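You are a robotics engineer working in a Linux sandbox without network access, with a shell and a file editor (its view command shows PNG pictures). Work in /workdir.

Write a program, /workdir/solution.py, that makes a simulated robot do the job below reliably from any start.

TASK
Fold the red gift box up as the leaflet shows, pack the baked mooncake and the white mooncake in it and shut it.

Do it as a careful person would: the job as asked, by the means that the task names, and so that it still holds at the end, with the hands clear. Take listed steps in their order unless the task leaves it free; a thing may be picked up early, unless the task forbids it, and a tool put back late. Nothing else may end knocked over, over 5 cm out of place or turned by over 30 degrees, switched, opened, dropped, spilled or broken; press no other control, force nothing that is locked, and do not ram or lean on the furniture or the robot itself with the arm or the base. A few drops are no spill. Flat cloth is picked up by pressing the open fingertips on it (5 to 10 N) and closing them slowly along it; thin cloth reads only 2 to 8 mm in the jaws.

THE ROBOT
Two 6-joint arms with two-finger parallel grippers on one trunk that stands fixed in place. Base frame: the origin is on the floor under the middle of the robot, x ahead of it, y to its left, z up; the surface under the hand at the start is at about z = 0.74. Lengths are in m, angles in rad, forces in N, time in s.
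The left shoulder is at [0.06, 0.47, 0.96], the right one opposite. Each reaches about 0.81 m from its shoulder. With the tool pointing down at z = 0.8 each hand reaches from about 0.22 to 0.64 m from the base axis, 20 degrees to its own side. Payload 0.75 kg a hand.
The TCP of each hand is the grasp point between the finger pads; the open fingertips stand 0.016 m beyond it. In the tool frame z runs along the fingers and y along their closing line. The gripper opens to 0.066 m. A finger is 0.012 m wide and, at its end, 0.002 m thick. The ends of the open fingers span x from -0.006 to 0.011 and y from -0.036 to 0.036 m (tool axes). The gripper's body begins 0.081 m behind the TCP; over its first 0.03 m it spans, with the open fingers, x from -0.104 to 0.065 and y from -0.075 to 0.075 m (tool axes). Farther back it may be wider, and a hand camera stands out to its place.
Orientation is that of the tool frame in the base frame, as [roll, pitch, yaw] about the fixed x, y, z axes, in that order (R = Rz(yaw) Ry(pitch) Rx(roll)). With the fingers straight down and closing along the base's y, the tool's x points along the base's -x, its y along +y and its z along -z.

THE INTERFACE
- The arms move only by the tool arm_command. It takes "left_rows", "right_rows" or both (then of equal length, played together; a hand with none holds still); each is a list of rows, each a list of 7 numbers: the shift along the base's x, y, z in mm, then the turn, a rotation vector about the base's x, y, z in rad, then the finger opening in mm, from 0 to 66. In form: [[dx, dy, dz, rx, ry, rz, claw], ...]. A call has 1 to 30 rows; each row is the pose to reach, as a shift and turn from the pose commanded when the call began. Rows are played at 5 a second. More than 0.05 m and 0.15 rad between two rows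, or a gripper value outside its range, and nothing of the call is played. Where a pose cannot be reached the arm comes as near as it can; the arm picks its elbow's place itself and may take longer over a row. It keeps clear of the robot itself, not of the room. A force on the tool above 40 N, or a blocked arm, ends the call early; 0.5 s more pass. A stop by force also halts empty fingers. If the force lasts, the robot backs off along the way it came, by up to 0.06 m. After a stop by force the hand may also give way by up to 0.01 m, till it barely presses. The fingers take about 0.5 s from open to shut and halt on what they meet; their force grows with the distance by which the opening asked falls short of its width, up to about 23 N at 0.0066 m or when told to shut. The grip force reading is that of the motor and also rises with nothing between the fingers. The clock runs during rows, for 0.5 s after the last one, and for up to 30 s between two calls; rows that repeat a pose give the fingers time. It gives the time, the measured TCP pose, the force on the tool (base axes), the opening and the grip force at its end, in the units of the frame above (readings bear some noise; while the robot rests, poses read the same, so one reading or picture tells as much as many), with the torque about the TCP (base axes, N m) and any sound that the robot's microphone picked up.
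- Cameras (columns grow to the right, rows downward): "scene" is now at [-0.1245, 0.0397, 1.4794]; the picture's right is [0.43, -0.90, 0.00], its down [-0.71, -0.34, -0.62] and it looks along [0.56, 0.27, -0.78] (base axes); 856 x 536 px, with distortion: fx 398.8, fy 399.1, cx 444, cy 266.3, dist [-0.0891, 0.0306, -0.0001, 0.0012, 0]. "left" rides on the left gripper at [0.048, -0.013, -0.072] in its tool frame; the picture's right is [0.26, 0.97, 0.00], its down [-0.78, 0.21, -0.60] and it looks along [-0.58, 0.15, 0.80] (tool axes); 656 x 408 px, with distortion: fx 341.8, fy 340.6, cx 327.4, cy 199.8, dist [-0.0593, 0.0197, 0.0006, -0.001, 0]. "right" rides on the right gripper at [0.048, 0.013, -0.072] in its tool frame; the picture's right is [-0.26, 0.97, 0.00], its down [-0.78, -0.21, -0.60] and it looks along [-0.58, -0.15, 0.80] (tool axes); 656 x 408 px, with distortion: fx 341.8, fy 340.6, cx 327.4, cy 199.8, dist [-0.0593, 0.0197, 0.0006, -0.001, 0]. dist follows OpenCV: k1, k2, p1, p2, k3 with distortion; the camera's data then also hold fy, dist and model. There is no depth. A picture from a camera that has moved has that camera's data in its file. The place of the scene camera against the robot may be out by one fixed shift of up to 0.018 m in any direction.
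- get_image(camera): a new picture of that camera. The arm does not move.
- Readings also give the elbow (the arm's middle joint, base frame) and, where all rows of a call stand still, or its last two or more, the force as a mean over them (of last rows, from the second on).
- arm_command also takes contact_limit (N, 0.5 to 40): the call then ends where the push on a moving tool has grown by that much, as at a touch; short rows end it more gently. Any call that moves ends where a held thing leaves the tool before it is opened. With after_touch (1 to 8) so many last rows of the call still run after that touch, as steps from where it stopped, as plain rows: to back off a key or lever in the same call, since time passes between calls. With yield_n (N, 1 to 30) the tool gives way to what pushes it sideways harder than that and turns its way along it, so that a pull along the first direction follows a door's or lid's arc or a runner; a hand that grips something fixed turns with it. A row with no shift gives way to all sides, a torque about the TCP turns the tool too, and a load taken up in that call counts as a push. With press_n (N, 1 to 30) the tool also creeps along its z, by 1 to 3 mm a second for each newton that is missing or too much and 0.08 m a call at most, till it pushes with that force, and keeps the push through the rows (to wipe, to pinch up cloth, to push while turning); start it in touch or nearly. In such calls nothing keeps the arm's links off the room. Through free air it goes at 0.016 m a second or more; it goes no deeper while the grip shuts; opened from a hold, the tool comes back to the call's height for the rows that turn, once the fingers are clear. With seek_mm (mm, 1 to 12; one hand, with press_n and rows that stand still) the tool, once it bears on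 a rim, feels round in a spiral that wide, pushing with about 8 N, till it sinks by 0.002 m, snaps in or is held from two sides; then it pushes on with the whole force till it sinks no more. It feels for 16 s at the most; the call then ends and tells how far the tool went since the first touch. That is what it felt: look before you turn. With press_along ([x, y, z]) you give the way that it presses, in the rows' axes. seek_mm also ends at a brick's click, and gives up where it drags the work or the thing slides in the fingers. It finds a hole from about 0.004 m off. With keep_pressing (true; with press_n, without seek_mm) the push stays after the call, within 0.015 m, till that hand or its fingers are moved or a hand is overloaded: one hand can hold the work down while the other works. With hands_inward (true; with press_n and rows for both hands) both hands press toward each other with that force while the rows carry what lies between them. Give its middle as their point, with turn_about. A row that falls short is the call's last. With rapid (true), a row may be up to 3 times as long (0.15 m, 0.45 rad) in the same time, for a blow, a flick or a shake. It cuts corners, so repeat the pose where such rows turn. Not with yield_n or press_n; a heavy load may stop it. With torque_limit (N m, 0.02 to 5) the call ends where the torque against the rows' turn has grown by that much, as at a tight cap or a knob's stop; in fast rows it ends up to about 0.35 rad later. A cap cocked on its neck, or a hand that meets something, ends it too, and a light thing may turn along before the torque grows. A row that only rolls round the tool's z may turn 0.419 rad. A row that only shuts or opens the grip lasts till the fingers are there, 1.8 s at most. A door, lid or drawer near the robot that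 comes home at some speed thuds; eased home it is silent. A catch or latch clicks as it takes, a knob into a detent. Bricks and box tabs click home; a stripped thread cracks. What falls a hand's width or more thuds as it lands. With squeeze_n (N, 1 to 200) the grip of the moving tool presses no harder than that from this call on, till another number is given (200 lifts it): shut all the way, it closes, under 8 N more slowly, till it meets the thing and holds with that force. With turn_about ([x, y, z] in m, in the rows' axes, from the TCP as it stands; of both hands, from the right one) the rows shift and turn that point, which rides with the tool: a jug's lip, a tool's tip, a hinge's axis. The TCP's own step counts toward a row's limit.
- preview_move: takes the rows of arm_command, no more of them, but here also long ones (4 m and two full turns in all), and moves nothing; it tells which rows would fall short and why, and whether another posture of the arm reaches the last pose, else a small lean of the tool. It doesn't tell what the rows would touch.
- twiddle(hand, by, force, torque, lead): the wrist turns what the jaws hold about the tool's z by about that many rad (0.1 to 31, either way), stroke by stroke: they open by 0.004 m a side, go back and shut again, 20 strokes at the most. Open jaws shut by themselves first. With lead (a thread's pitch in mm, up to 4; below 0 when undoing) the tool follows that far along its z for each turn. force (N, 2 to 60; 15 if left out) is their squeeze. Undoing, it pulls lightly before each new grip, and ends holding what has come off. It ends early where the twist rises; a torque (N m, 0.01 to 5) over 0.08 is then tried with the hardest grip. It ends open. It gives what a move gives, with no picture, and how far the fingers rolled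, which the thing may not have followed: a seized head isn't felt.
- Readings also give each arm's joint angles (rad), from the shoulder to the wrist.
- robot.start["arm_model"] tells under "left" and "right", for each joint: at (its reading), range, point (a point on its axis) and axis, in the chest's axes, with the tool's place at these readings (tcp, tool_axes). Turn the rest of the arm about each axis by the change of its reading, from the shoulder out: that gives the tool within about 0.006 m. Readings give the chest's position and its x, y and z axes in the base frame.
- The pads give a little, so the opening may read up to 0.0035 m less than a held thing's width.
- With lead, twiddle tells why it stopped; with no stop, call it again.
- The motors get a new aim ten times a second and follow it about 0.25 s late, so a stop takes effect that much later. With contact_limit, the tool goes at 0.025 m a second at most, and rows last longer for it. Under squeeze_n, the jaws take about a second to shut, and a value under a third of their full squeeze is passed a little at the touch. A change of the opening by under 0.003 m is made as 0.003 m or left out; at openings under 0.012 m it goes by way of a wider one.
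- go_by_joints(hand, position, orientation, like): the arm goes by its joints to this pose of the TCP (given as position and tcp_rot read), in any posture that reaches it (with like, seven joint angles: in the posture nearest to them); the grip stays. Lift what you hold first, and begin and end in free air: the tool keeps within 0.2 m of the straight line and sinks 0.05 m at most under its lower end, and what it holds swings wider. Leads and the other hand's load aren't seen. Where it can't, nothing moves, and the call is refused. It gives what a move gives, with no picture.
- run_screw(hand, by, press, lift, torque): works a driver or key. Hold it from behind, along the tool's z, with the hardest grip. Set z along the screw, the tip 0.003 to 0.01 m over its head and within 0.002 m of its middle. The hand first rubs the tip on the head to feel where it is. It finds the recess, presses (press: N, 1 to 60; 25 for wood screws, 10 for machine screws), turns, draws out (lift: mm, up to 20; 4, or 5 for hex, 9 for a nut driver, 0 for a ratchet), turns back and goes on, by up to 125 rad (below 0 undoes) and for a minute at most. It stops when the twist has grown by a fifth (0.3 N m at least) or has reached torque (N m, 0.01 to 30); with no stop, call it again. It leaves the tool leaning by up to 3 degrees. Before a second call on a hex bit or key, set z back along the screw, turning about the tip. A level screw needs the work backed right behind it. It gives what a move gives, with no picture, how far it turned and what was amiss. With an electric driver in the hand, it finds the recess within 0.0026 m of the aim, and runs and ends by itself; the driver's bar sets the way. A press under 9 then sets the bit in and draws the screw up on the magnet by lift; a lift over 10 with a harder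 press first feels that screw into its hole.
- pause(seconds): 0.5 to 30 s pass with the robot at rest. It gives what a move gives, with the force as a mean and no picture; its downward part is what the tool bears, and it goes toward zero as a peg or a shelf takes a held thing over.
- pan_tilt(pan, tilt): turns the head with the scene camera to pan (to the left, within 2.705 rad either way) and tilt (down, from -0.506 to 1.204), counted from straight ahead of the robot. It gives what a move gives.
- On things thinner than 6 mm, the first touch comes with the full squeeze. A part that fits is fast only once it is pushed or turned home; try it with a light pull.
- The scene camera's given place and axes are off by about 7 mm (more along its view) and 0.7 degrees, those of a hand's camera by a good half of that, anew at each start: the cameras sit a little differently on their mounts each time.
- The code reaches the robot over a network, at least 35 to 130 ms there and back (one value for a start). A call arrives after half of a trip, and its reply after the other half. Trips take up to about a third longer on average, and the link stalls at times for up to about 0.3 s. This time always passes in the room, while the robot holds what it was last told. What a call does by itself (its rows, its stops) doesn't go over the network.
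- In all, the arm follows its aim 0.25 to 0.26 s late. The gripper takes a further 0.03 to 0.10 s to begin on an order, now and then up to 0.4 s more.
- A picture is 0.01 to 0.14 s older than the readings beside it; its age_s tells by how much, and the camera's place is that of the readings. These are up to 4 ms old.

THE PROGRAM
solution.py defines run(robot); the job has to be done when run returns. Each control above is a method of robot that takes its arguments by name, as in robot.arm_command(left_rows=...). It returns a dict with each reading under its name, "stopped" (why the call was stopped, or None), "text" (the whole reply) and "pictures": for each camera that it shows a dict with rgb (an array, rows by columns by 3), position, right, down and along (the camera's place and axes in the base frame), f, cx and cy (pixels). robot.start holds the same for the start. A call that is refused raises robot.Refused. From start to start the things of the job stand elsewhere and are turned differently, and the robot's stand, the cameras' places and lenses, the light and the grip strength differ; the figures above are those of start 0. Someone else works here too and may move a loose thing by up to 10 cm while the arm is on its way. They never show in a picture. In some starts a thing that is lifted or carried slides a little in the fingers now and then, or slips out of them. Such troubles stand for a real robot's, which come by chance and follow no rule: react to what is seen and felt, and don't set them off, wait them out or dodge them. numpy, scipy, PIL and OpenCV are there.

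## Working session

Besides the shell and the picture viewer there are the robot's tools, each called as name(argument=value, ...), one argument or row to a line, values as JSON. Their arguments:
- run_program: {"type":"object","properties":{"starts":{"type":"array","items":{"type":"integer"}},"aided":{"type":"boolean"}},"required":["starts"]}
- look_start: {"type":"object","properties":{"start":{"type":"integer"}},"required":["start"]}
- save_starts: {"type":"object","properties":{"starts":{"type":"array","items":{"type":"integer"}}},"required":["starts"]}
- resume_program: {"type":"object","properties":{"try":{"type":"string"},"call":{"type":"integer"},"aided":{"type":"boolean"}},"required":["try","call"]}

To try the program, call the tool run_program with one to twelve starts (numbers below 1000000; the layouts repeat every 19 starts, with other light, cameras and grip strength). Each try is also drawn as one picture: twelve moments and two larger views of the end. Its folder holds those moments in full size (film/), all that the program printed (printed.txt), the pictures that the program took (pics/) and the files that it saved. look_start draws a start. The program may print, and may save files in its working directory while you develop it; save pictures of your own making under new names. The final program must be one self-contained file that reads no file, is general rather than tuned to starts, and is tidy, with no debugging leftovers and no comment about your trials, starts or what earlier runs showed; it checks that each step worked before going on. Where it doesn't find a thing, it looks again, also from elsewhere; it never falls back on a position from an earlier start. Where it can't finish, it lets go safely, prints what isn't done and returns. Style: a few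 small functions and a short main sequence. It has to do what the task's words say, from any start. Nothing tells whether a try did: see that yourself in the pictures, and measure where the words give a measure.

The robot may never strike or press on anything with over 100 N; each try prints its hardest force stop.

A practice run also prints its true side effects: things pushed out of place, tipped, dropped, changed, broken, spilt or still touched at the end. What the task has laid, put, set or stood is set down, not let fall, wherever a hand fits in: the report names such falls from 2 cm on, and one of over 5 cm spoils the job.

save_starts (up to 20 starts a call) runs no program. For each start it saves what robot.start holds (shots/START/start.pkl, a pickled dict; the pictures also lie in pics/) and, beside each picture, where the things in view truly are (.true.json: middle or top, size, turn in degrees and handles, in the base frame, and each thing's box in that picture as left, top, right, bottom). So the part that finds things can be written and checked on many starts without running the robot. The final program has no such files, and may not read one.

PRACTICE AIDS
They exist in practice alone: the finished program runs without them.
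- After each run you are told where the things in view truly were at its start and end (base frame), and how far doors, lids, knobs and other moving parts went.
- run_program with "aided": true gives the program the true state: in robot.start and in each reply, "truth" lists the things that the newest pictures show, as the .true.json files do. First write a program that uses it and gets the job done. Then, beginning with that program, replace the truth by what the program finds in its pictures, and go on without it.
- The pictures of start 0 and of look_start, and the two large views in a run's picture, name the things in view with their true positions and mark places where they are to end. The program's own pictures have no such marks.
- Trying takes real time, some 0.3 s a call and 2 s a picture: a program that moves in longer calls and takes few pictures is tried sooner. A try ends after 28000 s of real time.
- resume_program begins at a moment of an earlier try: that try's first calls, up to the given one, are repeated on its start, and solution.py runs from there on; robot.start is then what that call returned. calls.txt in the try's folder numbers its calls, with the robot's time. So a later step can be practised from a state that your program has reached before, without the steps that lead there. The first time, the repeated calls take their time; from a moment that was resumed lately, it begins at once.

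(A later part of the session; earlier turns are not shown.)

run_program(
  starts=[102,103,104,105,106,107,108,109,110,111],
  aided=false,
)

```text
start 102: the program ran to its end; ended at 1484 s after 710 calls; force stops 0; side effects: none; picture: runs/118_start102/film.png
truly, at the start (base frame, m): red gift box middle [0.469, 0.355, 0.741], turned -105.0 degrees; baked mooncake middle [0.485, 0.03, 0.755], turned -172.0 degrees; red gift box inside top [0.47, 0.354, 0.743], turned -105.0 degrees; white mooncake middle [0.378, -0.022, 0.755], turned 160.0 degrees; red gift box left front ear middle [0.422, 0.479, 0.741], turned to -0.0 degrees (shut 90.0, open 0.0); red gift box inner wall middle [0.339, 0.391, 0.741], turned to -0.0 degrees (shut 90.0, open 0.0); red gift box wall top middle [0.366, 0.383, 0.741], turned to -0.0 degrees (shut 90.0, open 0.0); red gift box front wall middle [0.394, 0.376, 0.741], turned to -0.0 degrees (shut 90.0, open 0.0); red gift box left side middle [0.497, 0.458, 0.741], turned to -0.0 degrees (shut 90.0, open 0.0); red gift box right front ear middle [0.365, 0.272, 0.741], turned to -0.0 degrees (shut 90.0, open 0.0); red gift box left back ear middle [0.571, 0.438, 0.741], turned to 0.0 degrees (shut 90.0, open 0.0); red gift box right side middle [0.44, 0.252, 0.741], turned to -0.0 degrees (shut 90.0, open 0.0); red gift box back wall middle [0.543, 0.334, 0.741], turned to -0.0 degrees (shut 90.0, open 0.0); red gift box right back ear middle [0.514, 0.231, 0.741], turned to 0.0 degrees (shut 90.0, open 0.0); red gift box left lid wing middle [0.64, 0.405, 0.741], turned to 0.0 degrees (shut 90.0, open 0.0); red gift box lid middle [0.612, 0.315, 0.741], turned to -0.0 degrees (shut 90.0, open 0.0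)
truly, at the end (base frame, m): red gift box middle [0.41, -0.074, 0.741], turned 2.0 degrees; red gift box wall top middle [0.411, -0.122, 0.793], turned to 89.9 degrees (shut 90.0, open 0.0); red gift box front wall middle [0.411, -0.125, 0.767], turned to 89.4 degrees (shut 90.0, open 0.0); red gift box inner wall middle [0.411, -0.118, 0.767], turned to 89.3 degrees (shut 90.0, open 0.0); red gift box lid flap middle [0.411, -0.114, 0.767], turned to 84.5 degrees (shut 90.0, open 0.0); red gift box left side middle [0.328, -0.076, 0.767], turned to 90.3 degrees (shut 90.0, open 0.0); red gift box left lid wing middle [0.333, -0.07, 0.773], turned to 91.0 degrees (shut 90.0, open 0.0); red gift box lid middle [0.409, -0.067, 0.79], turned to 95.2 degrees (shut 90.0, open 0.0); red gift box left back ear middle [0.356, -0.027, 0.767], turned to 89.5 degrees (shut 90.0, open 0.0); red gift box back wall middle [0.408, -0.021, 0.767], turned to 87.7 degrees (shut 90.0, open 0.0); red gift box right lid wing middle [0.485, -0.066, 0.773], turned to 95.9 degrees (shut 90.0, open 0.0); red gift box right side middle [0.491, -0.071, 0.767], turned to 90.4 degrees (shut 90.0, open 0.0); red gift box right back ear middle [0.461, -0.024, 0.767], turned to 89.5 degrees (shut 90.0, open 0.0)
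truly, parts that move: red gift box left front ear turns from 90 (shut) to 0 (open) degrees: -0 at the start, -71.2 to 166.5 on the way, 89.6 at the end; red gift box inner wall turns from 90 (shut) to 0 (open) degrees: -0 at the start, -1.4 to 110.3 on the way, 89.3 at the end; red gift box wall top turns from 90 (shut) to 0 (open) degrees: -0 at the start, -0.2 to 98.1 on the way, 89.9 at the end; red gift box front wall turns from 90 (shut) to 0 (open) degrees: -0 at the start, -0.3 to 90.6 on the way, 89.4 at the end; red gift box left side turns from 90 (shut) to 0 (open) degrees: -0 at the start, -0 to 158.7 on the way, 90.3 at the end; red gift box right front ear turns from 90 (shut) to 0 (open) degrees: -0 at the start, -71 to 167.6 on the way, 89.6 at the end; red gift box left back ear turns from 90 (shut) to 0 (open) degrees: 0 at the start, -71.2 to 162 on the way, 89.5 at the end; red gift box right side turns from 90 (shut) to 0 (open) degrees: -0 at the start, -0 to 158.6 on the way, 90.4 at the end

start 103: the program ran to its end; ended at 1450 s after 695 calls; force stops 0; side effects: none; picture: runs/118_start103/film.png
truly, at the start (base frame, m): red gift box middle [0.427, 0.29, 0.741], turned -62.0 degrees; baked mooncake middle [0.453, 0.065, 0.755], turned -141.0 degrees; red gift box inside top [0.429, 0.291, 0.743], turned -62.0 degrees; white mooncake middle [0.368, -0.044, 0.755], turned -163.0 degrees; red gift box left side middle [0.377, 0.384, 0.741], turned to -0.0 degrees (shut 90.0, open 0.0); red gift box left back ear middle [0.445, 0.42, 0.741], turned to 0.0 degrees (shut 90.0, open 0.0); red gift box left front ear middle [0.308, 0.348, 0.741], turned to -0.0 degrees (shut 90.0, open 0.0); red gift box left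 lid wing middle [0.517, 0.444, 0.741], turned to 0.0 degrees (shut 90.0, open 0.0); red gift box back wall middle [0.495, 0.326, 0.741], turned to -0.0 degrees (shut 90.0, open 0.0); red gift box front wall middle [0.359, 0.253, 0.741], turned to -0.0 degrees (shut 90.0, open 0.0); red gift box wall top middle [0.334, 0.24, 0.741], turned to -0.0 degrees (shut 90.0, open 0.0); red gift box lid middle [0.559, 0.36, 0.741], turned to -0.0 degrees (shut 90.0, open 0.0); red gift box inner wall middle [0.308, 0.226, 0.741], turned to -0.0 degrees (shut 90.0, open 0.0); red gift box lid flap middle [0.618, 0.392, 0.741], turned to -0.0 degrees (shut 90.0, open 0.0); red gift box right side middle [0.478, 0.195, 0.741], turned to -0.0 degrees (shut 90.0, open 0.0); red gift box right back ear middle [0.545, 0.231, 0.741], turned to 0.0 degrees (shut 90.0, open 0.0)
truly, at the end (base frame, m): red gift box middle [0.408, -0.06, 0.741], turned 4.0 degrees; red gift box wall top middle [0.411, -0.109, 0.793], turned to 90.2 degrees (shut 90.0, open 0.0); red gift box front wall middle [0.412, -0.112, 0.767], turned to 89.4 degrees (shut 90.0, open 0.0); red gift box inner wall middle [0.411, -0.105, 0.767], turned to 89.0 degrees (shut 90.0, open 0.0); red gift box lid flap middle [0.411, -0.101, 0.769], turned to 85.7 degrees (shut 90.0, open 0.0); red gift box left side middle [0.327, -0.066, 0.767], turned to 90.4 degrees (shut 90.0, open 0.0); red gift box left lid wing middle [0.331, -0.061, 0.774], turned to 92.4 degrees (shut 90.0, open 0.0); red gift box lid middle [0.407, -0.053, 0.791], turned to 94.0 degrees (shut 90.0, open 0.0); red gift box left back ear middle [0.352, -0.016, 0.767], turned to 89.5 degrees (shut 90.0, open 0.0); red gift box right lid wing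 middle [0.482, -0.05, 0.774], turned to 97.9 degrees (shut 90.0, open 0.0); red gift box back wall middle [0.404, -0.008, 0.767], turned to 87.6 degrees (shut 90.0, open 0.0); red gift box right side middle [0.489, -0.055, 0.767], turned to 90.5 degrees (shut 90.0, open 0.0); red gift box right back ear middle [0.457, -0.008, 0.767], turned to 89.5 degrees (shut 90.0, open 0.0)
truly, parts that move: red gift box left side turns from 90 (shut) to 0 (open) degrees: -0 at the start, -0 to 159.3 on the way, 90.4 at the end; red gift box left back ear turns from 90 (shut) to 0 (open) degrees: 0 at the start, -73 to 161.4 on the way, 89.5 at the end; red gift box left front ear turns from 90 (shut) to 0 (open) degrees: -0 at the start, -73 to 167.3 on the way, 89.6 at the end; red gift box left lid wing turns from 90 (shut) to 0 (open) degrees: 0 at the start, 0 to 167.2 on the way, 92.4 at the end; red gift box back wall turns from 90 (shut) to 0 (open) degrees: -0 at the start, -0.2 to 90.5 on the way, 87.6 at the end; red gift box front wall turns from 90 (shut) to 0 (open) degrees: -0 at the start, -0.1 to 90.6 on the way, 89.4 at the end; red gift box wall top turns from 90 (shut) to 0 (open) degrees: -0 at the start, -0.1 to 98.3 on the way, 90.2 at the end; red gift box lid turns from 90 (shut) to 0 (open) degrees: -0 at the start, -0.1 to 94 on the way, 94 at the end

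start 104: the program ran to its end; ended at 1662 s after 763 calls; force stops 0; side effects: none; picture: runs/118_start104/film.png
truly, at the start (base frame, m): red gift box middle [0.409, 0.222, 0.741], turned 85.0 degrees; baked mooncake middle [0.407, -0.109, 0.755], turned -19.0 degrees; red gift box inside top [0.408, 0.222, 0.743], turned 85.0 degrees; white mooncake middle [0.473, 0.053, 0.755], turned 23.0 degrees; red gift box right side middle [0.419, 0.329, 0.741], turned to -0.0 degrees (shut 90.0, open 0.0); red gift box right front ear middle [0.496, 0.322, 0.741], turned to -0.0 degrees (shut 90.0, open 0.0); red gift box left back ear middle [0.324, 0.122, 0.741], turned to 0.0 degrees (shut 90.0, open 0.0); red gift box right back ear middle [0.342, 0.335, 0.741], turned to 0.0 degrees (shut 90.0, open 0.0); red gift box left lid wing middle [0.25, 0.141, 0.741], turned to 0.0 degrees (shut 90.0, open 0.0); red gift box left side middle [0.4, 0.115, 0.741], turned to -0.0 degrees (shut 90.0, open 0.0); red gift box front wall middle [0.486, 0.215, 0.741], turned to -0.0 degrees (shut 90.0, open 0.0); red gift box right lid wing middle [0.266, 0.329, 0.741], turned to 0.0 degrees (shut 90.0, open 0.0); red gift box wall top middle [0.515, 0.213, 0.741], turned to -0.0 degrees (shut 90.0, open 0.0); red gift box back wall middle [0.332, 0.229, 0.741], turned to -0.0 degrees (shut 90.0, open 0.0); red gift box inner wall middle [0.544, 0.21, 0.741], turned to -0.0 degrees (shut 90.0, open 0.0); red gift box left front ear middle [0.477, 0.109, 0.741], turned to -0.0 degrees (shut 90.0, open 0.0)
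truly, at the end (base frame, m): red gift box middle [0.401, -0.074, 0.741], turned 1.0 degrees; red gift box wall top middle [0.402, -0.123, 0.793], turned to 88.1 degrees (shut 90.0, open 0.0); red gift box front wall middle [0.402, -0.126, 0.767], turned to 89.4 degrees (shut 90.0, open 0.0); red gift box inner wall middle [0.402, -0.119, 0.768], turned to 91.1 degrees (shut 90.0, open 0.0); red gift box lid flap middle [0.402, -0.114, 0.765], turned to 83.4 degrees (shut 90.0, open 0.0); red gift box left side middle [0.32, -0.075, 0.767], turned to 90.3 degrees (shut 90.0, open 0.0); red gift box left lid wing middle [0.326, -0.069, 0.772], turned to 94.6 degrees (shut 90.0, open 0.0); red gift box lid middle [0.401, -0.067, 0.789], turned to 96.3 degrees (shut 90.0, open 0.0); red gift box left back ear middle [0.348, -0.026, 0.767], turned to 89.5 degrees (shut 90.0, open 0.0); red gift box back wall middle [0.4, -0.021, 0.767], turned to 87.8 degrees (shut 90.0, open 0.0); red gift box right lid wing middle [0.476, -0.067, 0.772], turned to 98.5 degrees (shut 90.0, open 0.0); red gift box right side middle [0.483, -0.073, 0.767], turned to 90.4 degrees (shut 90.0, open 0.0); red gift box right back ear middle [0.453, -0.025, 0.767], turned to 89.5 degrees (shut 90.0, open 0.0); altar set leaflet middle [0.641, -0.08, 0.873], turned 90.0 degrees
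truly, parts that move: red gift box right side turns from 90 (shut) to 0 (open) degrees: -0 at the start, -0 to 158.4 on the way, 90.4 at the end; red gift box right front ear turns from 90 (shut) to 0 (open) degrees: -0 at the start, -70 to 167.5 on the way, 89.6 at the end; red gift box left back ear turns from 90 (shut) to 0 (open) degrees: 0 at the start, -72.8 to 162.8 on the way, 89.5 at the end; red gift box right back ear turns from 90 (shut) to 0 (open) degrees: 0 at the start, -64.8 to 167.1 on the way, 89.5 at the end; red gift box left lid wing turns from 90 (shut) to 0 (open) degrees: 0 at the start, 0 to 167.7 on the way, 94.6 at the end; red gift box left side turns from 90 (shut) to 0 (open) degrees: -0 at the start, -0 to 159.2 on the way, 90.3 at the end; red gift box front wall turns from 90 (shut) to 0 (open) degrees: -0 at the start, -0.2 to 90.6 on the way, 89.4 at the end; red gift box right lid wing turns from 90 (shut) to 0 (open) degrees: 0 at the start, 0 to 172 on the way, 98.5 at the end

start 105: the program ran to its end; ended at 1521 s after 723 calls; force stops 0; side effects: none; picture: runs/118_start105/film.png
truly, at the start (base frame, m): red gift box middle [0.44, 0.232, 0.741], turned -90.0 degrees; baked mooncake middle [0.429, 0.013, 0.755], turned 80.0 degrees; red gift box inside top [0.441, 0.232, 0.743], turned -90.0 degrees; white mooncake middle [0.443, -0.114, 0.755], turned 51.0 degrees; red gift box left front ear middle [0.363, 0.34, 0.741], turned to -0.0 degrees (shut 90.0, open 0.0); red gift box left side middle [0.44, 0.339, 0.741], turned to -0.0 degrees (shut 90.0, open 0.0); red gift box front wall middle [0.362, 0.233, 0.741], turned to -0.0 degrees (shut 90.0, open 0.0); red gift box wall top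 middle [0.334, 0.233, 0.741], turned to -0.0 degrees (shut 90.0, open 0.0); red gift box inner wall middle [0.305, 0.233, 0.741], turned to -0.0 degrees (shut 90.0, open 0.0); red gift box left back ear middle [0.517, 0.339, 0.741], turned to 0.0 degrees (shut 90.0, open 0.0); red gift box back wall middle [0.517, 0.232, 0.741], turned to -0.0 degrees (shut 90.0, open 0.0); red gift box right front ear middle [0.362, 0.126, 0.741], turned to -0.0 degrees (shut 90.0, open 0.0); red gift box right side middle [0.439, 0.125, 0.741], turned to -0.0 degrees (shut 90.0, open 0.0); red gift box left lid wing middle [0.592, 0.326, 0.741], turned to 0.0 degrees (shut 90.0, open 0.0); red gift box lid middle [0.589, 0.232, 0.741], turned to -0.0 degrees (shut 90.0, open 0.0); red gift box right back ear middle [0.516, 0.125, 0.741], turned to 0.0 degrees (shut 90.0, open 0.0)
truly, at the end (base frame, m): red gift box middle [0.403, -0.075, 0.741], turned 2.0 degrees; red gift box wall top middle [0.405, -0.123, 0.793], turned to 86.5 degrees (shut 90.0, open 0.0); red gift box front wall middle [0.405, -0.126, 0.767], turned to 89.4 degrees (shut 90.0, open 0.0); red gift box inner wall middle [0.405, -0.119, 0.768], turned to 92.6 degrees (shut 90.0, open 0.0); red gift box lid flap middle [0.405, -0.115, 0.766], turned to 84.0 degrees (shut 90.0, open 0.0); red gift box left side middle [0.322, -0.078, 0.767], turned to 90.4 degrees (shut 90.0, open 0.0); red gift box left lid wing middle [0.326, -0.072, 0.772], turned to 88.5 degrees (shut 90.0, open 0.0); red gift box lid middle [0.403, -0.068, 0.79], turned to 95.7 degrees (shut 90.0, open 0.0); red gift box left back ear middle [0.349, -0.028, 0.767], turned to 89.7 degrees (shut 90.0, open 0.0); red gift box back wall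 middle [0.401, -0.022, 0.767], turned to 87.7 degrees (shut 90.0, open 0.0); red gift box right lid wing middle [0.478, -0.066, 0.772], turned to 96.7 degrees (shut 90.0, open 0.0); red gift box right side middle [0.485, -0.072, 0.767], turned to 90.4 degrees (shut 90.0, open 0.0); red gift box right back ear middle [0.454, -0.024, 0.767], turned to 89.5 degrees (shut 90.0, open 0.0); altar set leaflet middle [0.641, -0.18, 0.873], turned 90.0 degrees; gift box leaflet middle [0.642, 0.578, 0.873], turned -93.0 degrees
truly, parts that move: red gift box left front ear turns from 90 (shut) to 0 (open) degrees: -0 at the start, -75.1 to 168.9 on the way, 89.6 at the end; red gift box left side turns from 90 (shut) to 0 (open) degrees: -0 at the start, -0 to 160 on the way, 90.4 at the end; red gift box front wall turns from 90 (shut) to 0 (open) degrees: -0 at the start, -0.2 to 90.6 on the way, 89.4 at the end; red gift box wall top turns from 90 (shut) to 0 (open) degrees: -0 at the start, -0.1 to 98.4 on the way, 86.5 at the end; red gift box inner wall turns from 90 (shut) to 0 (open) degrees: -0 at the start, -1 to 109.3 on the way, 92.6 at the end; red gift box left back ear turns from 90 (shut) to 0 (open) degrees: 0 at the start, -75 to 161.5 on the way, 89.7 at the end; red gift box back wall turns from 90 (shut) to 0 (open) degrees: -0 at the start, -0.1 to 90.6 on the way, 87.7 at the end; red gift box right front ear turns from 90 (shut) to 0 (open) degrees: -0 at the start, -70.4 to 169 on the way, 89.6 at the end

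start 106: the program ran to its end; ended at 1630 s after 767 calls; force stops 1, the hardest at 40 N; side effects: none; picture: runs/118_start106/film.png
truly, at the start (base frame, m): red gift box middle [0.384, 0.244, 0.741], turned 144.0 degrees; baked mooncake middle [0.442, -0.091, 0.755], turned -170.0 degrees; red gift box inside top [0.383, 0.243, 0.743], turned 144.0 degrees; white mooncake middle [0.365, -0.066, 0.755], turned 91.0 degrees; red gift box front wall middle [0.429, 0.306, 0.741], turned to -0.0 degrees (shut 90.0, open 0.0); red gift box wall top middle [0.447, 0.33, 0.741], turned to -0.0 degrees (shut 90.0, open 0.0); red gift box right front ear middle [0.343, 0.37, 0.741], turned to -0.0 degrees (shut 90.0, open 0.0); red gift box inner wall middle [0.463, 0.353, 0.741], turned to -0.0 degrees (shut 90.0, open 0.0); red gift box right side middle [0.297, 0.308, 0.741], turned to -0.0 degrees (shut 90.0, open 0.0); red gift box left lid wing middle [0.37, 0.066, 0.741], turned to 0.0 degrees (shut 90.0, open 0.0); red gift box left front ear middle [0.516, 0.243, 0.741], turned to -0.0 degrees (shut 90.0, open 0.0); red gift box back wall middle [0.338, 0.182, 0.741], turned to -0.0 degrees (shut 90.0, open 0.0); red gift box left side middle [0.47, 0.181, 0.741], turned to -0.0 degrees (shut 90.0, open 0.0); red gift box lid flap middle [0.255, 0.07, 0.741], turned to -0.0 degrees (shut 90.0, open 0.0); red gift box right back ear middle [0.252, 0.246, 0.741], turned to 0.0 degrees (shut 90.0, open 0.0); red gift box lid middle [0.295, 0.124, 0.741], turned to -0.0 degrees (shut 90.0, open 0.0)
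truly, at the end (base frame, m): red gift box middle [0.397, -0.079, 0.741], turned 0.0 degrees; red gift box wall top middle [0.397, -0.127, 0.793], turned to 80.9 degrees (shut 90.0, open 0.0); red gift box front wall middle [0.397, -0.13, 0.767], turned to 89.5 degrees (shut 90.0, open 0.0); red gift box inner wall middle [0.397, -0.123, 0.768], turned to 98.2 degrees (shut 90.0, open 0.0); red gift box lid flap middle [0.397, -0.119, 0.765], turned to 83.4 degrees (shut 90.0, open 0.0); red gift box left side middle [0.316, -0.078, 0.767], turned to 91.3 degrees (shut 90.0, open 0.0); red gift box left lid wing middle [0.321, -0.072, 0.772], turned to 93.6 degrees (shut 90.0, open 0.0); red gift box lid middle [0.397, -0.072, 0.789], turned to 96.3 degrees (shut 90.0, open 0.0); red gift box left back ear middle [0.345, -0.03, 0.766], turned to 89.7 degrees (shut 90.0, open 0.0); red gift box right lid wing middle [0.472, -0.073, 0.772], turned to 98.4 degrees (shut 90.0, open 0.0); red gift box back wall middle [0.398, -0.026, 0.767], turned to 87.8 degrees (shut 90.0, open 0.0); red gift box right side middle [0.478, -0.079, 0.767], turned to 91.3 degrees (shut 90.0, open 0.0); red gift box right back ear middle [0.45, -0.031, 0.766], turned to 89.5 degrees (shut 90.0, open 0.0); altar set leaflet middle [0.641, -0.18, 0.873], turned 90.0 degrees; gift box leaflet middle [0.649, 0.58, 0.873], turned -90.0 degrees
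truly, parts that move: red gift box front wall turns from 90 (shut) to 0 (open) degrees: -0 at the start, -0.2 to 90.6 on the way, 89.5 at the end; red gift box wall top turns from 90 (shut) to 0 (open) degrees: -0 at the start, -0 to 97.4 on the way, 80.9 at the end; red gift box right front ear turns from 90 (shut) to 0 (open) degrees: -0 at the start, -77.2 to 165.2 on the way, 89.6 at the end; red gift box inner wall turns from 90 (shut) to 0 (open) degrees: -0 at the start, -1.2 to 109.6 on the way, 98.2 at the end; red gift box right side turns from 90 (shut) to 0 (open) degrees: -0 at the start, -0 to 160.6 on the way, 91.3 at the end; red gift box left lid wing turns from 90 (shut) to 0 (open) degrees: 0 at the start, 0 to 166.1 on the way, 93.6 at the end; red gift box left front ear turns from 90 (shut) to 0 (open) degrees: -0 at the start, -72.6 to 168.7 on the way, 89.6 at the end; red gift box back wall turns from 90 (shut) to 0 (open) degrees: -0 at the start, -0.2 to 90.6 on the way, 87.8 at the end

start 107: the program ran to its end; ended at 1450 s after 678 calls; force stops 0; side effects: none; picture: runs/118_start107/film.png
truly, at the start (base frame, m): red gift box middle [0.429, 0.289, 0.741], turned -61.0 degrees; baked mooncake middle [0.534, 0.003, 0.755], turned 86.0 degrees; red gift box inside top [0.43, 0.29, 0.743], turned -61.0 degrees; white mooncake middle [0.384, -0.065, 0.755], turned -170.0 degrees; red gift box left side middle [0.376, 0.382, 0.741], turned to -0.0 degrees (shut 90.0, open 0.0); red gift box left front ear middle [0.309, 0.344, 0.741], turned to -0.0 degrees (shut 90.0, open 0.0); red gift box front wall middle [0.361, 0.251, 0.741], turned to -0.0 degrees (shut 90.0, open 0.0); red gift box wall top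 middle [0.336, 0.237, 0.741], turned to -0.0 degrees (shut 90.0, open 0.0); red gift box left back ear middle [0.443, 0.42, 0.741], turned to 0.0 degrees (shut 90.0, open 0.0); red gift box inner wall middle [0.311, 0.223, 0.741], turned to -0.0 degrees (shut 90.0, open 0.0); red gift box back wall middle [0.496, 0.327, 0.741], turned to -0.0 degrees (shut 90.0, open 0.0); red gift box right front ear middle [0.413, 0.158, 0.741], turned to -0.0 degrees (shut 90.0, open 0.0); red gift box left lid wing middle [0.515, 0.445, 0.741], turned to 0.0 degrees (shut 90.0, open 0.0); red gift box right side middle [0.481, 0.195, 0.741], turned to -0.0 degrees (shut 90.0, open 0.0); red gift box lid middle [0.559, 0.362, 0.741], turned to -0.0 degrees (shut 90.0, open 0.0); red gift box right back ear middle [0.548, 0.233, 0.741], turned to 0.0 degrees (shut 90.0, open 0.0)
truly, at the end (base frame, m): red gift box middle [0.404, -0.073, 0.741], turned 2.0 degrees; white mooncake middle [0.434, -0.065, 0.758], turned -169.0 degrees; red gift box wall top middle [0.406, -0.121, 0.793], turned to 90.1 degrees (shut 90.0, open 0.0); red gift box front wall middle [0.407, -0.125, 0.767], turned to 89.4 degrees (shut 90.0, open 0.0); red gift box inner wall middle [0.406, -0.118, 0.767], turned to 89.1 degrees (shut 90.0, open 0.0); red gift box lid flap middle [0.406, -0.113, 0.77], turned to 86.3 degrees (shut 90.0, open 0.0); red gift box left side middle [0.323, -0.076, 0.767], turned to 90.4 degrees (shut 90.0, open 0.0); red gift box left lid wing middle [0.329, -0.071, 0.774], turned to 93.9 degrees (shut 90.0, open 0.0); red gift box lid middle [0.404, -0.066, 0.792], turned to 93.4 degrees (shut 90.0, open 0.0); red gift box left back ear middle [0.35, -0.027, 0.767],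 turned to 89.5 degrees (shut 90.0, open 0.0); red gift box right lid wing middle [0.479, -0.065, 0.774], turned to 97.2 degrees (shut 90.0, open 0.0); red gift box back wall middle [0.402, -0.02, 0.767], turned to 87.6 degrees (shut 90.0, open 0.0); red gift box right side middle [0.486, -0.07, 0.767], turned to 90.4 degrees (shut 90.0, open 0.0); red gift box right back ear middle [0.455, -0.022, 0.767], turned to 89.5 degrees (shut 90.0, open 0.0)
truly, parts that move: red gift box left side turns from 90 (shut) to 0 (open) degrees: -0 at the start, -0 to 159.3 on the way, 90.4 at the end; red gift box left front ear turns from 90 (shut) to 0 (open) degrees: -0 at the start, -72.9 to 165.3 on the way, 89.6 at the end; red gift box front wall turns from 90 (shut) to 0 (open) degrees: -0 at the start, -0.1 to 90.6 on the way, 89.4 at the end; red gift box wall top turns from 90 (shut) to 0 (open) degrees: -0 at the start, -0 to 98.3 on the way, 90.1 at the end; red gift box left back ear turns from 90 (shut) to 0 (open) degrees: 0 at the start, -72.8 to 166.1 on the way, 89.5 at the end; red gift box inner wall turns from 90 (shut) to 0 (open) degrees: -0 at the start, -1.2 to 109.8 on the way, 89.1 at the end; red gift box back wall turns from 90 (shut) to 0 (open) degrees: -0 at the start, -0.2 to 90.6 on the way, 87.6 at the end; red gift box right front ear turns from 90 (shut) to 0 (open) degrees: -0 at the start, -69.7 to 165.6 on the way, 89.6 at the end

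start 108: the program ran to its end; ended at 1631 s after 788 calls; force stops 0; side effects: none; picture: runs/118_start108/film.png
truly, at the start (base frame, m): red gift box middle [0.569, 0.347, 0.741], turned 71.0 degrees; baked mooncake middle [0.463, 0.074, 0.755], turned -168.0 degrees; red gift box inside top [0.567, 0.348, 0.743], turned 71.0 degrees; white mooncake middle [0.389, -0.032, 0.755], turned 44.0 degrees; red gift box left lid wing middle [0.395, 0.308, 0.741], turned to 0.0 degrees (shut 90.0, open 0.0); red gift box lid flap middle [0.364, 0.419, 0.741], turned to -0.0 degrees (shut 90.0, open 0.0); red gift box lid middle [0.428, 0.396, 0.741], turned to -0.0 degrees (shut 90.0, open 0.0); red gift box left back ear middle [0.461, 0.271, 0.741], turned to 0.0 degrees (shut 90.0, open 0.0); red gift box back wall middle [0.496, 0.373, 0.741], turned to -0.0 degrees (shut 90.0, open 0.0); red gift box right lid wing middle [0.457, 0.486, 0.741], turned to 0.0 degrees (shut 90.0, open 0.0); red gift box left side middle [0.534, 0.246, 0.741], turned to -0.0 degrees (shut 90.0, open 0.0); red gift box right back ear middle [0.531, 0.474, 0.741], turned to 0.0 degrees (shut 90.0, open 0.0); red gift box right side middle [0.604, 0.449, 0.741], turned to -0.0 degrees (shut 90.0, open 0.0); red gift box left front ear middle [0.607, 0.221, 0.741], turned to -0.0 degrees (shut 90.0, open 0.0); red gift box front wall middle [0.642, 0.322, 0.741], turned to -0.0 degrees (shut 90.0, open 0.0)
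truly, at the end (base frame, m): red gift box middle [0.41, -0.069, 0.741], turned 0.0 degrees; red gift box wall top middle [0.41, -0.118, 0.793], turned to 88.2 degrees (shut 90.0, open 0.0); red gift box front wall middle [0.41, -0.121, 0.767], turned to 89.4 degrees (shut 90.0, open 0.0); red gift box inner wall middle [0.41, -0.114, 0.768], turned to 91.0 degrees (shut 90.0, open 0.0); red gift box lid flap middle [0.41, -0.11, 0.77], turned to 86.5 degrees (shut 90.0, open 0.0); red gift box left side middle [0.329, -0.069, 0.767], turned to 90.4 degrees (shut 90.0, open 0.0); red gift box left lid wing middle [0.334, -0.064, 0.774], turned to 95.3 degrees (shut 90.0, open 0.0); red gift box lid middle [0.41, -0.062, 0.792], turned to 93.2 degrees (shut 90.0, open 0.0); red gift box left back ear middle [0.357, -0.021, 0.767], turned to 89.5 degrees (shut 90.0, open 0.0); red gift box right lid wing middle [0.484, -0.064, 0.774], turned to 97.9 degrees (shut 90.0, open 0.0); red gift box back wall middle [0.41, -0.017, 0.767], turned to 87.6 degrees (shut 90.0, open 0.0); red gift box right side middle [0.491, -0.069, 0.767], turned to 90.3 degrees (shut 90.0, open 0.0); red gift box right back ear middle [0.463, -0.021, 0.767], turned to 89.5 degrees (shut 90.0, open 0.0)
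truly, parts that move: red gift box left lid wing turns from 90 (shut) to 0 (open) degrees: 0 at the start, 0 to 167.8 on the way, 95.3 at the end; red gift box lid flap turns from 90 (shut) to 0 (open) degrees: -0 at the start, -0 to 108.7 on the way, 86.5 at the end; red gift box lid turns from 90 (shut) to 0 (open) degrees: -0 at the start, -1.5 to 93.2 on the way, 93.2 at the end; red gift box left back ear turns from 90 (shut) to 0 (open) degrees: 0 at the start, -73.4 to 161 on the way, 89.5 at the end; red gift box back wall turns from 90 (shut) to 0 (open) degrees: -0 at the start, -0.1 to 90.5 on the way, 87.6 at the end; red gift box right lid wing turns from 90 (shut) to 0 (open) degrees: 0 at the start, 0 to 172 on the way, 97.9 at the end; red gift box left side turns from 90 (shut) to 0 (open) degrees: -0 at the start, -0 to 159.5 on the way, 90.4 at the end; red gift box right back ear turns from 90 (shut) to 0 (open) degrees: 0 at the start, -75.9 to 167 on the way, 89.5 at the end

start 109: the program ran to its end; ended at 1559 s after 738 calls; force stops 0; side effects: none; picture: runs/118_start109/film.png
truly, at the start (base frame, m): red gift box middle [0.4, 0.253, 0.741], turned -84.0 degrees; baked mooncake middle [0.474, 0.043, 0.755], turned 11.0 degrees; red gift box inside top [0.402, 0.253, 0.743], turned -84.0 degrees; white mooncake middle [0.444, -0.14, 0.755], turned -34.0 degrees; red gift box left side middle [0.39, 0.359, 0.741], turned to -0.0 degrees (shut 90.0, open 0.0); red gift box left back ear middle [0.466, 0.366, 0.741], turned to 0.0 degrees (shut 90.0, open 0.0); red gift box back wall middle [0.477, 0.26, 0.741], turned to -0.0 degrees (shut 90.0, open 0.0); red gift box left front ear middle [0.313,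 0.352, 0.741], turned to -0.0 degrees (shut 90.0, open 0.0); red gift box front wall middle [0.323, 0.245, 0.741], turned to -0.0 degrees (shut 90.0, open 0.0); red gift box left lid wing middle [0.542, 0.361, 0.741], turned to 0.0 degrees (shut 90.0, open 0.0); red gift box wall top middle [0.295, 0.242, 0.741], turned to -0.0 degrees (shut 90.0, open 0.0); red gift box lid middle [0.549, 0.267, 0.741], turned to -0.0 degrees (shut 90.0, open 0.0); red gift box inner wall middle [0.266, 0.24, 0.741], turned to -0.0 degrees (shut 90.0, open 0.0); red gift box right side middle [0.411, 0.146, 0.741], turned to -0.0 degrees (shut 90.0, open 0.0); red gift box right front ear middle [0.333, 0.139, 0.741], turned to -0.0 degrees (shut 90.0, open 0.0); red gift box right back ear middle [0.487, 0.153, 0.741], turned to 0.0 degrees (shut 90.0, open 0.0)
truly, at the end (base frame, m): red gift box middle [0.403, -0.075, 0.741], turned 1.0 degrees; red gift box wall top middle [0.404, -0.124, 0.793], turned to 86.3 degrees (shut 90.0, open 0.0); red gift box front wall middle [0.405, -0.127, 0.767], turned to 89.4 degrees (shut 90.0, open 0.0); red gift box inner wall middle [0.404, -0.12, 0.768], turned to 92.8 degrees (shut 90.0, open 0.0); red gift box lid flap middle [0.404, -0.115, 0.77], turned to 86.5 degrees (shut 90.0, open 0.0); red gift box left side middle [0.322, -0.077, 0.767], turned to 90.5 degrees (shut 90.0, open 0.0); red gift box left lid wing middle [0.327, -0.072, 0.774], turned to 92.0 degrees (shut 90.0, open 0.0); red gift box lid middle [0.403, -0.068, 0.792], turned to 93.2 degrees (shut 90.0, open 0.0); red gift box left back ear middle [0.349, -0.028, 0.767], turned to 89.6 degrees (shut 90.0, open 0.0); red gift box right lid wing middle [0.477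, -0.068, 0.775], turned to 99.0 degrees (shut 90.0, open 0.0); red gift box back wall middle [0.402, -0.022, 0.767], turned to 87.6 degrees (shut 90.0, open 0.0); red gift box right side middle [0.485, -0.073, 0.767], turned to 90.5 degrees (shut 90.0, open 0.0); red gift box right back ear middle [0.455, -0.025, 0.767], turned to 89.5 degrees (shut 90.0, open 0.0); altar set leaflet middle [0.641, -0.13, 0.873], turned 90.0 degrees; gift box leaflet middle [0.628, 0.618, 0.873], turned -94.0 degrees
truly, parts that move: red gift box left side turns from 90 (shut) to 0 (open) degrees: -0 at the start, -0.2 to 158.3 on the way, 90.5 at the end; red gift box left back ear turns from 90 (shut) to 0 (open) degrees: 0 at the start, -70 to 167 on the way, 89.6 at the end; red gift box back wall turns from 90 (shut) to 0 (open) degrees: -0 at the start, -0.2 to 90.6 on the way, 87.6 at the end; red gift box left front ear turns from 90 (shut) to 0 (open) degrees: -0 at the start, -70 to 169.3 on the way, 89.6 at the end; red gift box front wall turns from 90 (shut) to 0 (open) degrees: -0 at the start, -0.2 to 90.6 on the way, 89.4 at the end; red gift box left lid wing turns from 90 (shut) to 0 (open) degrees: 0 at the start, 0 to 164.8 on the way, 92 at the end; red gift box wall top turns from 90 (shut) to 0 (open) degrees: -0 at the start, -0.1 to 98.4 on the way, 86.3 at the end; red gift box lid turns from 90 (shut) to 0 (open) degrees: -0 at the start, -1.5 to 93.2 on the way, 93.2 at the end

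start 110: the program ran to its end; ended at 1629 s after 740 calls; force stops 0; side effects: none; picture: runs/118_start110/film.png
truly, at the start (base frame, m): red gift box middle [0.422, 0.168, 0.741], turned -74.0 degrees; baked mooncake middle [0.483, -0.116, 0.755], turned 177.0 degrees; red gift box inside top [0.423, 0.168, 0.743], turned -74.0 degrees; white mooncake middle [0.385, -0.075, 0.755], turned 59.0 degrees; red gift box right front ear middle [0.377, 0.043, 0.741], turned to -0.0 degrees (shut 90.0, open 0.0); red gift box wall top middle [0.32, 0.138, 0.741], turned to -0.0 degrees (shut 90.0, open 0.0); red gift box front wall middle [0.347, 0.146, 0.741], turned to -0.0 degrees (shut 90.0, open 0.0); red gift box inner wall middle [0.292, 0.13, 0.741], turned to -0.0 degrees (shut 90.0, open 0.0); red gift box left front ear middle [0.317, 0.249, 0.741], turned to -0.0 degrees (shut 90.0, open 0.0); red gift box right side middle [0.452, 0.065, 0.741], turned to -0.0 degrees (shut 90.0, open 0.0); red gift box left side middle [0.391, 0.271, 0.741], turned to -0.0 degrees (shut 90.0, open 0.0); red gift box back wall middle [0.496, 0.19, 0.741], turned to -0.0 degrees (shut 90.0, open 0.0); red gift box left back ear middle [0.465, 0.292, 0.741], turned to 0.0 degrees (shut 90.0, open 0.0); red gift box right back ear middle [0.525, 0.087, 0.741], turned to 0.0 degrees (shut 90.0, open 0.0); red gift box lid middle [0.565, 0.21, 0.741], turned to -0.0 degrees (shut 90.0, open 0.0); red gift box left lid wing middle [0.54, 0.301, 0.741], turned to 0.0 degrees (shut 90.0, open 0.0)
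truly, at the end (base frame, m): red gift box middle [0.413, -0.062, 0.741], turned 2.0 degrees; red gift box wall top middle [0.415, -0.111, 0.793], turned to 83.2 degrees (shut 90.0, open 0.0); red gift box front wall middle [0.415, -0.114, 0.767], turned to 89.5 degrees (shut 90.0, open 0.0); red gift box inner wall middle [0.414, -0.107, 0.768], turned to 95.9 degrees (shut 90.0, open 0.0); red gift box lid flap middle [0.414, -0.103, 0.768], turned to 85.5 degrees (shut 90.0, open 0.0); red gift box left side middle [0.331, -0.066, 0.767], turned to 90.2 degrees (shut 90.0, open 0.0); red gift box left lid wing middle [0.336, -0.06, 0.773], turned to 92.1 degrees (shut 90.0, open 0.0); red gift box lid middle [0.412, -0.055, 0.791], turned to 94.3 degrees (shut 90.0, open 0.0); red gift box left back ear middle [0.358, -0.016, 0.767], turned to 89.5 degrees (shut 90.0, open 0.0); red gift box right lid wing middle [0.487, -0.054, 0.774], turned to 97.8 degrees (shut 90.0, open 0.0); red gift box back wall middle [0.411, -0.01, 0.767], turned to 87.7 degrees (shut 90.0, open 0.0); red gift box right side middle [0.494, -0.059, 0.767], turned to 90.2 degrees (shut 90.0, open 0.0); red gift box right back ear middle [0.464, -0.012, 0.767], turned to 89.5 degrees (shut 90.0, open 0.0); altar set leaflet middle [0.691, -0.23, 0.873], turned 90.0 degrees; gift box leaflet middle [0.694, 0.522, 0.873], turned -90.0 degrees
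truly, parts that move: red gift box right front ear turns from 90 (shut) to 0 (open) degrees: -0 at the start, -77.4 to 168.1 on the way, 89.6 at the end; red gift box wall top turns from 90 (shut) to 0 (open) degrees: -0 at the start, -0.1 to 97.6 on the way, 83.2 at the end; red gift box front wall turns from 90 (shut) to 0 (open) degrees: -0 at the start, -0.6 to 90.5 on the way, 89.5 at the end; red gift box inner wall turns from 90 (shut) to 0 (open) degrees: -0 at the start, -1.6 to 109.5 on the way, 95.9 at the end; red gift box left front ear turns from 90 (shut) to 0 (open) degrees: -0 at the start, -73.2 to 164.4 on the way, 89.6 at the end; red gift box right side turns from 90 (shut) to 0 (open) degrees: -0 at the start, -0 to 160.7 on the way, 90.2 at the end; red gift box left side turns from 90 (shut) to 0 (open) degrees: -0 at the start, -0 to 159.3 on the way, 90.2 at the end; red gift box back wall turns from 90 (shut) to 0 (open) degrees: -0 at the start, -0.3 to 90.6 on the way, 87.7 at the end

start 111: the program ran to its end; ended at 1327 s after 654 calls; force stops 0; side effects: none; picture: runs/118_start111/film.png
truly, at the start (base frame, m): red gift box middle [0.441, 0.205, 0.741], turned -12.0 degrees; baked mooncake middle [0.414, -0.091, 0.755], turned -27.0 degrees; red gift box inside top [0.441, 0.207, 0.743], turned -12.0 degrees; white mooncake middle [0.461, -0.22, 0.755], turned -89.0 degrees; red gift box left side middle [0.336, 0.228, 0.741], turned to -0.0 degrees (shut 90.0, open 0.0); red gift box left front ear middle [0.32, 0.152, 0.741], turned to -0.0 degrees (shut 90.0, open 0.0); red gift box front wall middle [0.425, 0.13, 0.741], turned to -0.0 degrees (shut 90.0, open 0.0); red gift box left back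 ear middle [0.353, 0.303, 0.741], turned to 0.0 degrees (shut 90.0, open 0.0); red gift box wall top middle [0.419, 0.101, 0.741], turned to -0.0 degrees (shut 90.0, open 0.0); red gift box back wall middle [0.457, 0.281, 0.741], turned to -0.0 degrees (shut 90.0, open 0.0); red gift box inner wall middle [0.413, 0.074, 0.741], turned to -0.0 degrees (shut 90.0, open 0.0); red gift box left lid wing middle [0.381, 0.373, 0.741], turned to 0.0 degrees (shut 90.0, open 0.0); red gift box lid middle [0.473, 0.351, 0.741], turned to -0.0 degrees (shut 90.0, open 0.0); red gift box right side middle [0.546, 0.182, 0.741], turned to -0.0 degrees (shut 90.0, open 0.0); red gift box right front ear middle [0.529, 0.107, 0.741], turned to -0.0 degrees (shut 90.0, open 0.0); red gift box right back ear middle [0.562, 0.258, 0.741], turned to 0.0 degrees (shut 90.0, open 0.0)
truly, at the end (base frame, m): red gift box middle [0.402, -0.086, 0.741], turned 0.0 degrees; white mooncake middle [0.432, -0.082, 0.758], turned -88.0 degrees; red gift box wall top middle [0.402, -0.134, 0.793], turned to 88.8 degrees (shut 90.0, open 0.0); red gift box front wall middle [0.402, -0.138, 0.767], turned to 89.4 degrees (shut 90.0, open 0.0); red gift box inner wall middle [0.402, -0.131, 0.767], turned to 90.4 degrees (shut 90.0, open 0.0); red gift box lid flap middle [0.402, -0.126, 0.765], turned to 83.3 degrees (shut 90.0, open 0.0); red gift box left side middle [0.32, -0.086, 0.767], turned to 90.5 degrees (shut 90.0, open 0.0); red gift box left lid wing middle [0.326, -0.08, 0.772], turned to 92.4 degrees (shut 90.0, open 0.0); red gift box lid middle [0.402, -0.079, 0.789], turned to 96.3 degrees (shut 90.0, open 0.0); red gift box left back ear middle [0.349, -0.037, 0.767], turned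 to 89.5 degrees (shut 90.0, open 0.0); red gift box back wall middle [0.402, -0.033, 0.767], turned to 87.8 degrees (shut 90.0, open 0.0); red gift box right lid wing middle [0.477, -0.08, 0.772], turned to 95.6 degrees (shut 90.0, open 0.0); red gift box right side middle [0.483, -0.086, 0.767], turned to 90.5 degrees (shut 90.0, open 0.0); red gift box right back ear middle [0.455, -0.037, 0.767], turned to 89.5 degrees (shut 90.0, open 0.0); altar set leaflet middle [0.691, -0.23, 0.873], turned 90.0 degrees; gift box leaflet middle [0.699, 0.53, 0.873], turned -90.0 degrees
truly, parts that move: red gift box left side turns from 90 (shut) to 0 (open) degrees: -0 at the start, -0 to 158.7 on the way, 90.5 at the end; red gift box left front ear turns from 90 (shut) to 0 (open) degrees: -0 at the start, -71.1 to 168.9 on the way, 89.6 at the end; red gift box front wall turns from 90 (shut) to 0 (open) degrees: -0 at the start, -0.2 to 90.6 on the way, 89.4 at the end; red gift box left back ear turns from 90 (shut) to 0 (open) degrees: 0 at the start, -71 to 162.2 on the way, 89.5 at the end; red gift box wall top turns from 90 (shut) to 0 (open) degrees: -0 at the start, -0.1 to 98.3 on the way, 88.8 at the end; red gift box back wall turns from 90 (shut) to 0 (open) degrees: -0 at the start, -0.1 to 90.6 on the way, 87.8 at the end; red gift box inner wall turns from 90 (shut) to 0 (open) degrees: -0 at the start, -1.4 to 108.7 on the way, 90.4 at the end; red gift box left lid wing turns from 90 (shut) to 0 (open) degrees: 0 at the start, 0 to 162.9 on the way, 92.4 at the end
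```

```bash
cd /workdir; for i in 102 103 104 105 106 107 108 109 110 111; do echo "$i: printed=[$(cat runs/118_start$i/printed.txt | head -3)] scene pics: $(ls runs/118_start$i/pics | grep -c 'scene.png')  $(grep -ci 'click' runs/118_start$i/calls.txt)"; done; grep -n -i 'force' runs/118_start106/calls.txt | head -5 | cut -c1-250; sed -n '/^def roll_over/,/^def lid_angles/p' dev/steps.py
```

```text
102: printed=[] scene pics: 2  0
103: printed=[] scene pics: 5  0
104: printed=[] scene pics: 3  0
105: printed=[] scene pics: 2  0
106: printed=[] scene pics: 3  0
107: printed=[] scene pics: 2  0
108: printed=[] scene pics: 3  0
109: printed=[] scene pics: 2  0
110: printed=[] scene pics: 2  0
111: printed=[] scene pics: 2  0
def roll_over(world, how, upright, end):
    """The way of a fingertip that rolls the front wall up and over while the other finger comes down behind it."""
    slant, finger, along = how
    hinge, path = world.hinge('front'), []
    out, side = hinge[:3, 0], hinge[:3, 1]
    front, bent = world.angles['front'], world.angles['top'] + world.angles['inner']
    stages = [(a, bent, 3 * (a - front) / (upright - front)) for a in np.arange(front - 8, upright, 8)]
    stages += [(upright, b, min(3 + (b - bent) / 10, 5)) for b in np.linspace(bent, end, int((end - bent) / 11) + 2)]
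    for front, bent, force in stages:
        top, total = np.interp(bent, (0, 105, 152, 180), (0, 92, 95, 58)), front + bent
        panel = world.box() @ fold({'front': front, 'top': top, 'inner': bent - top})['inner']
        tilt = np.interp(total, (60, 180, 250), (30, 15, 0))
        R = rot(side, tilt) @ rot(out, slant) @ lean(0, 0, bearing(finger * out))
        tip = apply(panel, (along, -148, 0))
        points = apply(inv(panel), tip + (FINGER - TIP) * (1, -finger, 1) @ R.T)
        tip -= panel[:3, 2] * points[abs(points[:, 1] + 134) < 25, 2].max()
        gap = (CARD / 2 + np.interp(total, (170, 210), (8, 0)) - (tip - hinge[:3, 3]) @ out) / np.cos(np.radians(tilt))
        gap = np.clip(gap, 45 if total < 180 else 0, 66)
        push = panel[:3, 2] * max(force, 0)
        push = push * (total < 235) - out * (push @ out) * (180 < total < 235)
        path.append((frame(R, tip - R @ (TIP - Y * finger * gap / 2)), gap, push))
    return path


def pinch_wall(world, arm, R):
    """Squeeze the foot of the inner wall out to the slots, rocking the hand to ease the tabs along and in."""
    def astride(gap, height, tilt=0):
        return fingertip(rot(world.box()[:3, 0], tilt) @ R, apply(world.box(), (0, gap / 2 - 53, height)))

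    arm.follow([(astride(31, 5), 31, -10 * Z)] * 2 + [(astride(31, 9), 31)], 5, squeeze_n=8)
    print(' seat',fine(arm.reply))  #D
    arm.follow([(astride(max(gap + 5, 9), 9), gap) for gap in (24, 21, 18, 15, 12, 9, 6, 0, 0, 0)], 8, squeeze_n=200)
    print(' shut',arm.opening,fine(arm.reply))  #D
    for tilt in (6, -6, 4, -7):
        arm.follow([(astride(9, 9, tilt), 0)] * 2, 4)
        print(' tilt',tilt,arm.opening,fine(arm.reply),arm.clicks)  #D
    arm.go(astride(9, 9, -3), 30, squeeze_n=200)
    arm.go(astride(9, 70), 30, pace=15)
    print(' open',fine(arm.reply))  #D
    top = fingertip(R, apply(world.box(), (0, -46, 54)))
    arm.go(raised(top, 10), 0)
    arm.settle()
    arm.follow([(top,), (top, 0, -24 * Z), (top, 0, -24 * Z)], 6)
    print(' press',fine(arm.reply),arm.clicks)  #D
    arm.rise(40)


def lock_front(world):
    """Roll the front wall over its ears and press it down until both its tabs click into the bottom."""
    wall, clicks = family(['front']), world.clicks()

    def plan():
        moves = [Move(arm, roll_over(world, (slant, finger, 0), 90, 180), abs(slant) / 100, how=(slant, finger, 0))
                 for arm, slant, finger in product(world.arms, range(-30, 31, 10), (1, -1))]
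        return pair(world, moves, wall + ['fear+', 'fear-'], holds(world, [(0, 30), (0, 40), (0, 20)]),
                    [{'front': 90, 'top': 45}, {'front': 90, 'top': 90}], 'lock the front wall')

    for _ in range(4):
        move, holder = station(world, TWO_HANDS_Y, plan)
        arm, R = move.arm, move.path[-1][0][:3, :3]
        world.park(arm)
        hold(world, holder, 15)
        world.handled = wall
        if world.angles['front'] < 75:
            world.travel(arm, frame(p=12 * world.hinge('front')[:3, 0] + 30 * Z) @ move.path[0][0], 66)
            world.check(arm)
            path = roll_over(world, move.how, 90, 150)
            arm.go(*path[0], pace=12)
            arm.follow(path, 6, squeeze_n=10)
            print(' rolled',fine(arm.reply))  #D
        else:
            world.travel(arm, fingertip(R, apply(world.box(), (0, -40, 70))), 40)
        pinch_wall(world, arm, R)
        holder.arm.rise(70)
        world.loosen(3, 1)
        world.locked = world.clicks() >= clicks + 2
        for name, angle in zip(wall + ['side+', 'side-', 'fear+', 'fear-'], (89.5, 85, 94, 91, 91, 89.6, 89.6)):
            world.expect(name, angle, 0 if world.locked else 3)
        if world.locked:
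            world.handled = []
            return world.inspect(arm)
        world.inspect(arm, *wall)
    raise Trouble('the front wall does not lock')


def lid_angles(world, total):
```

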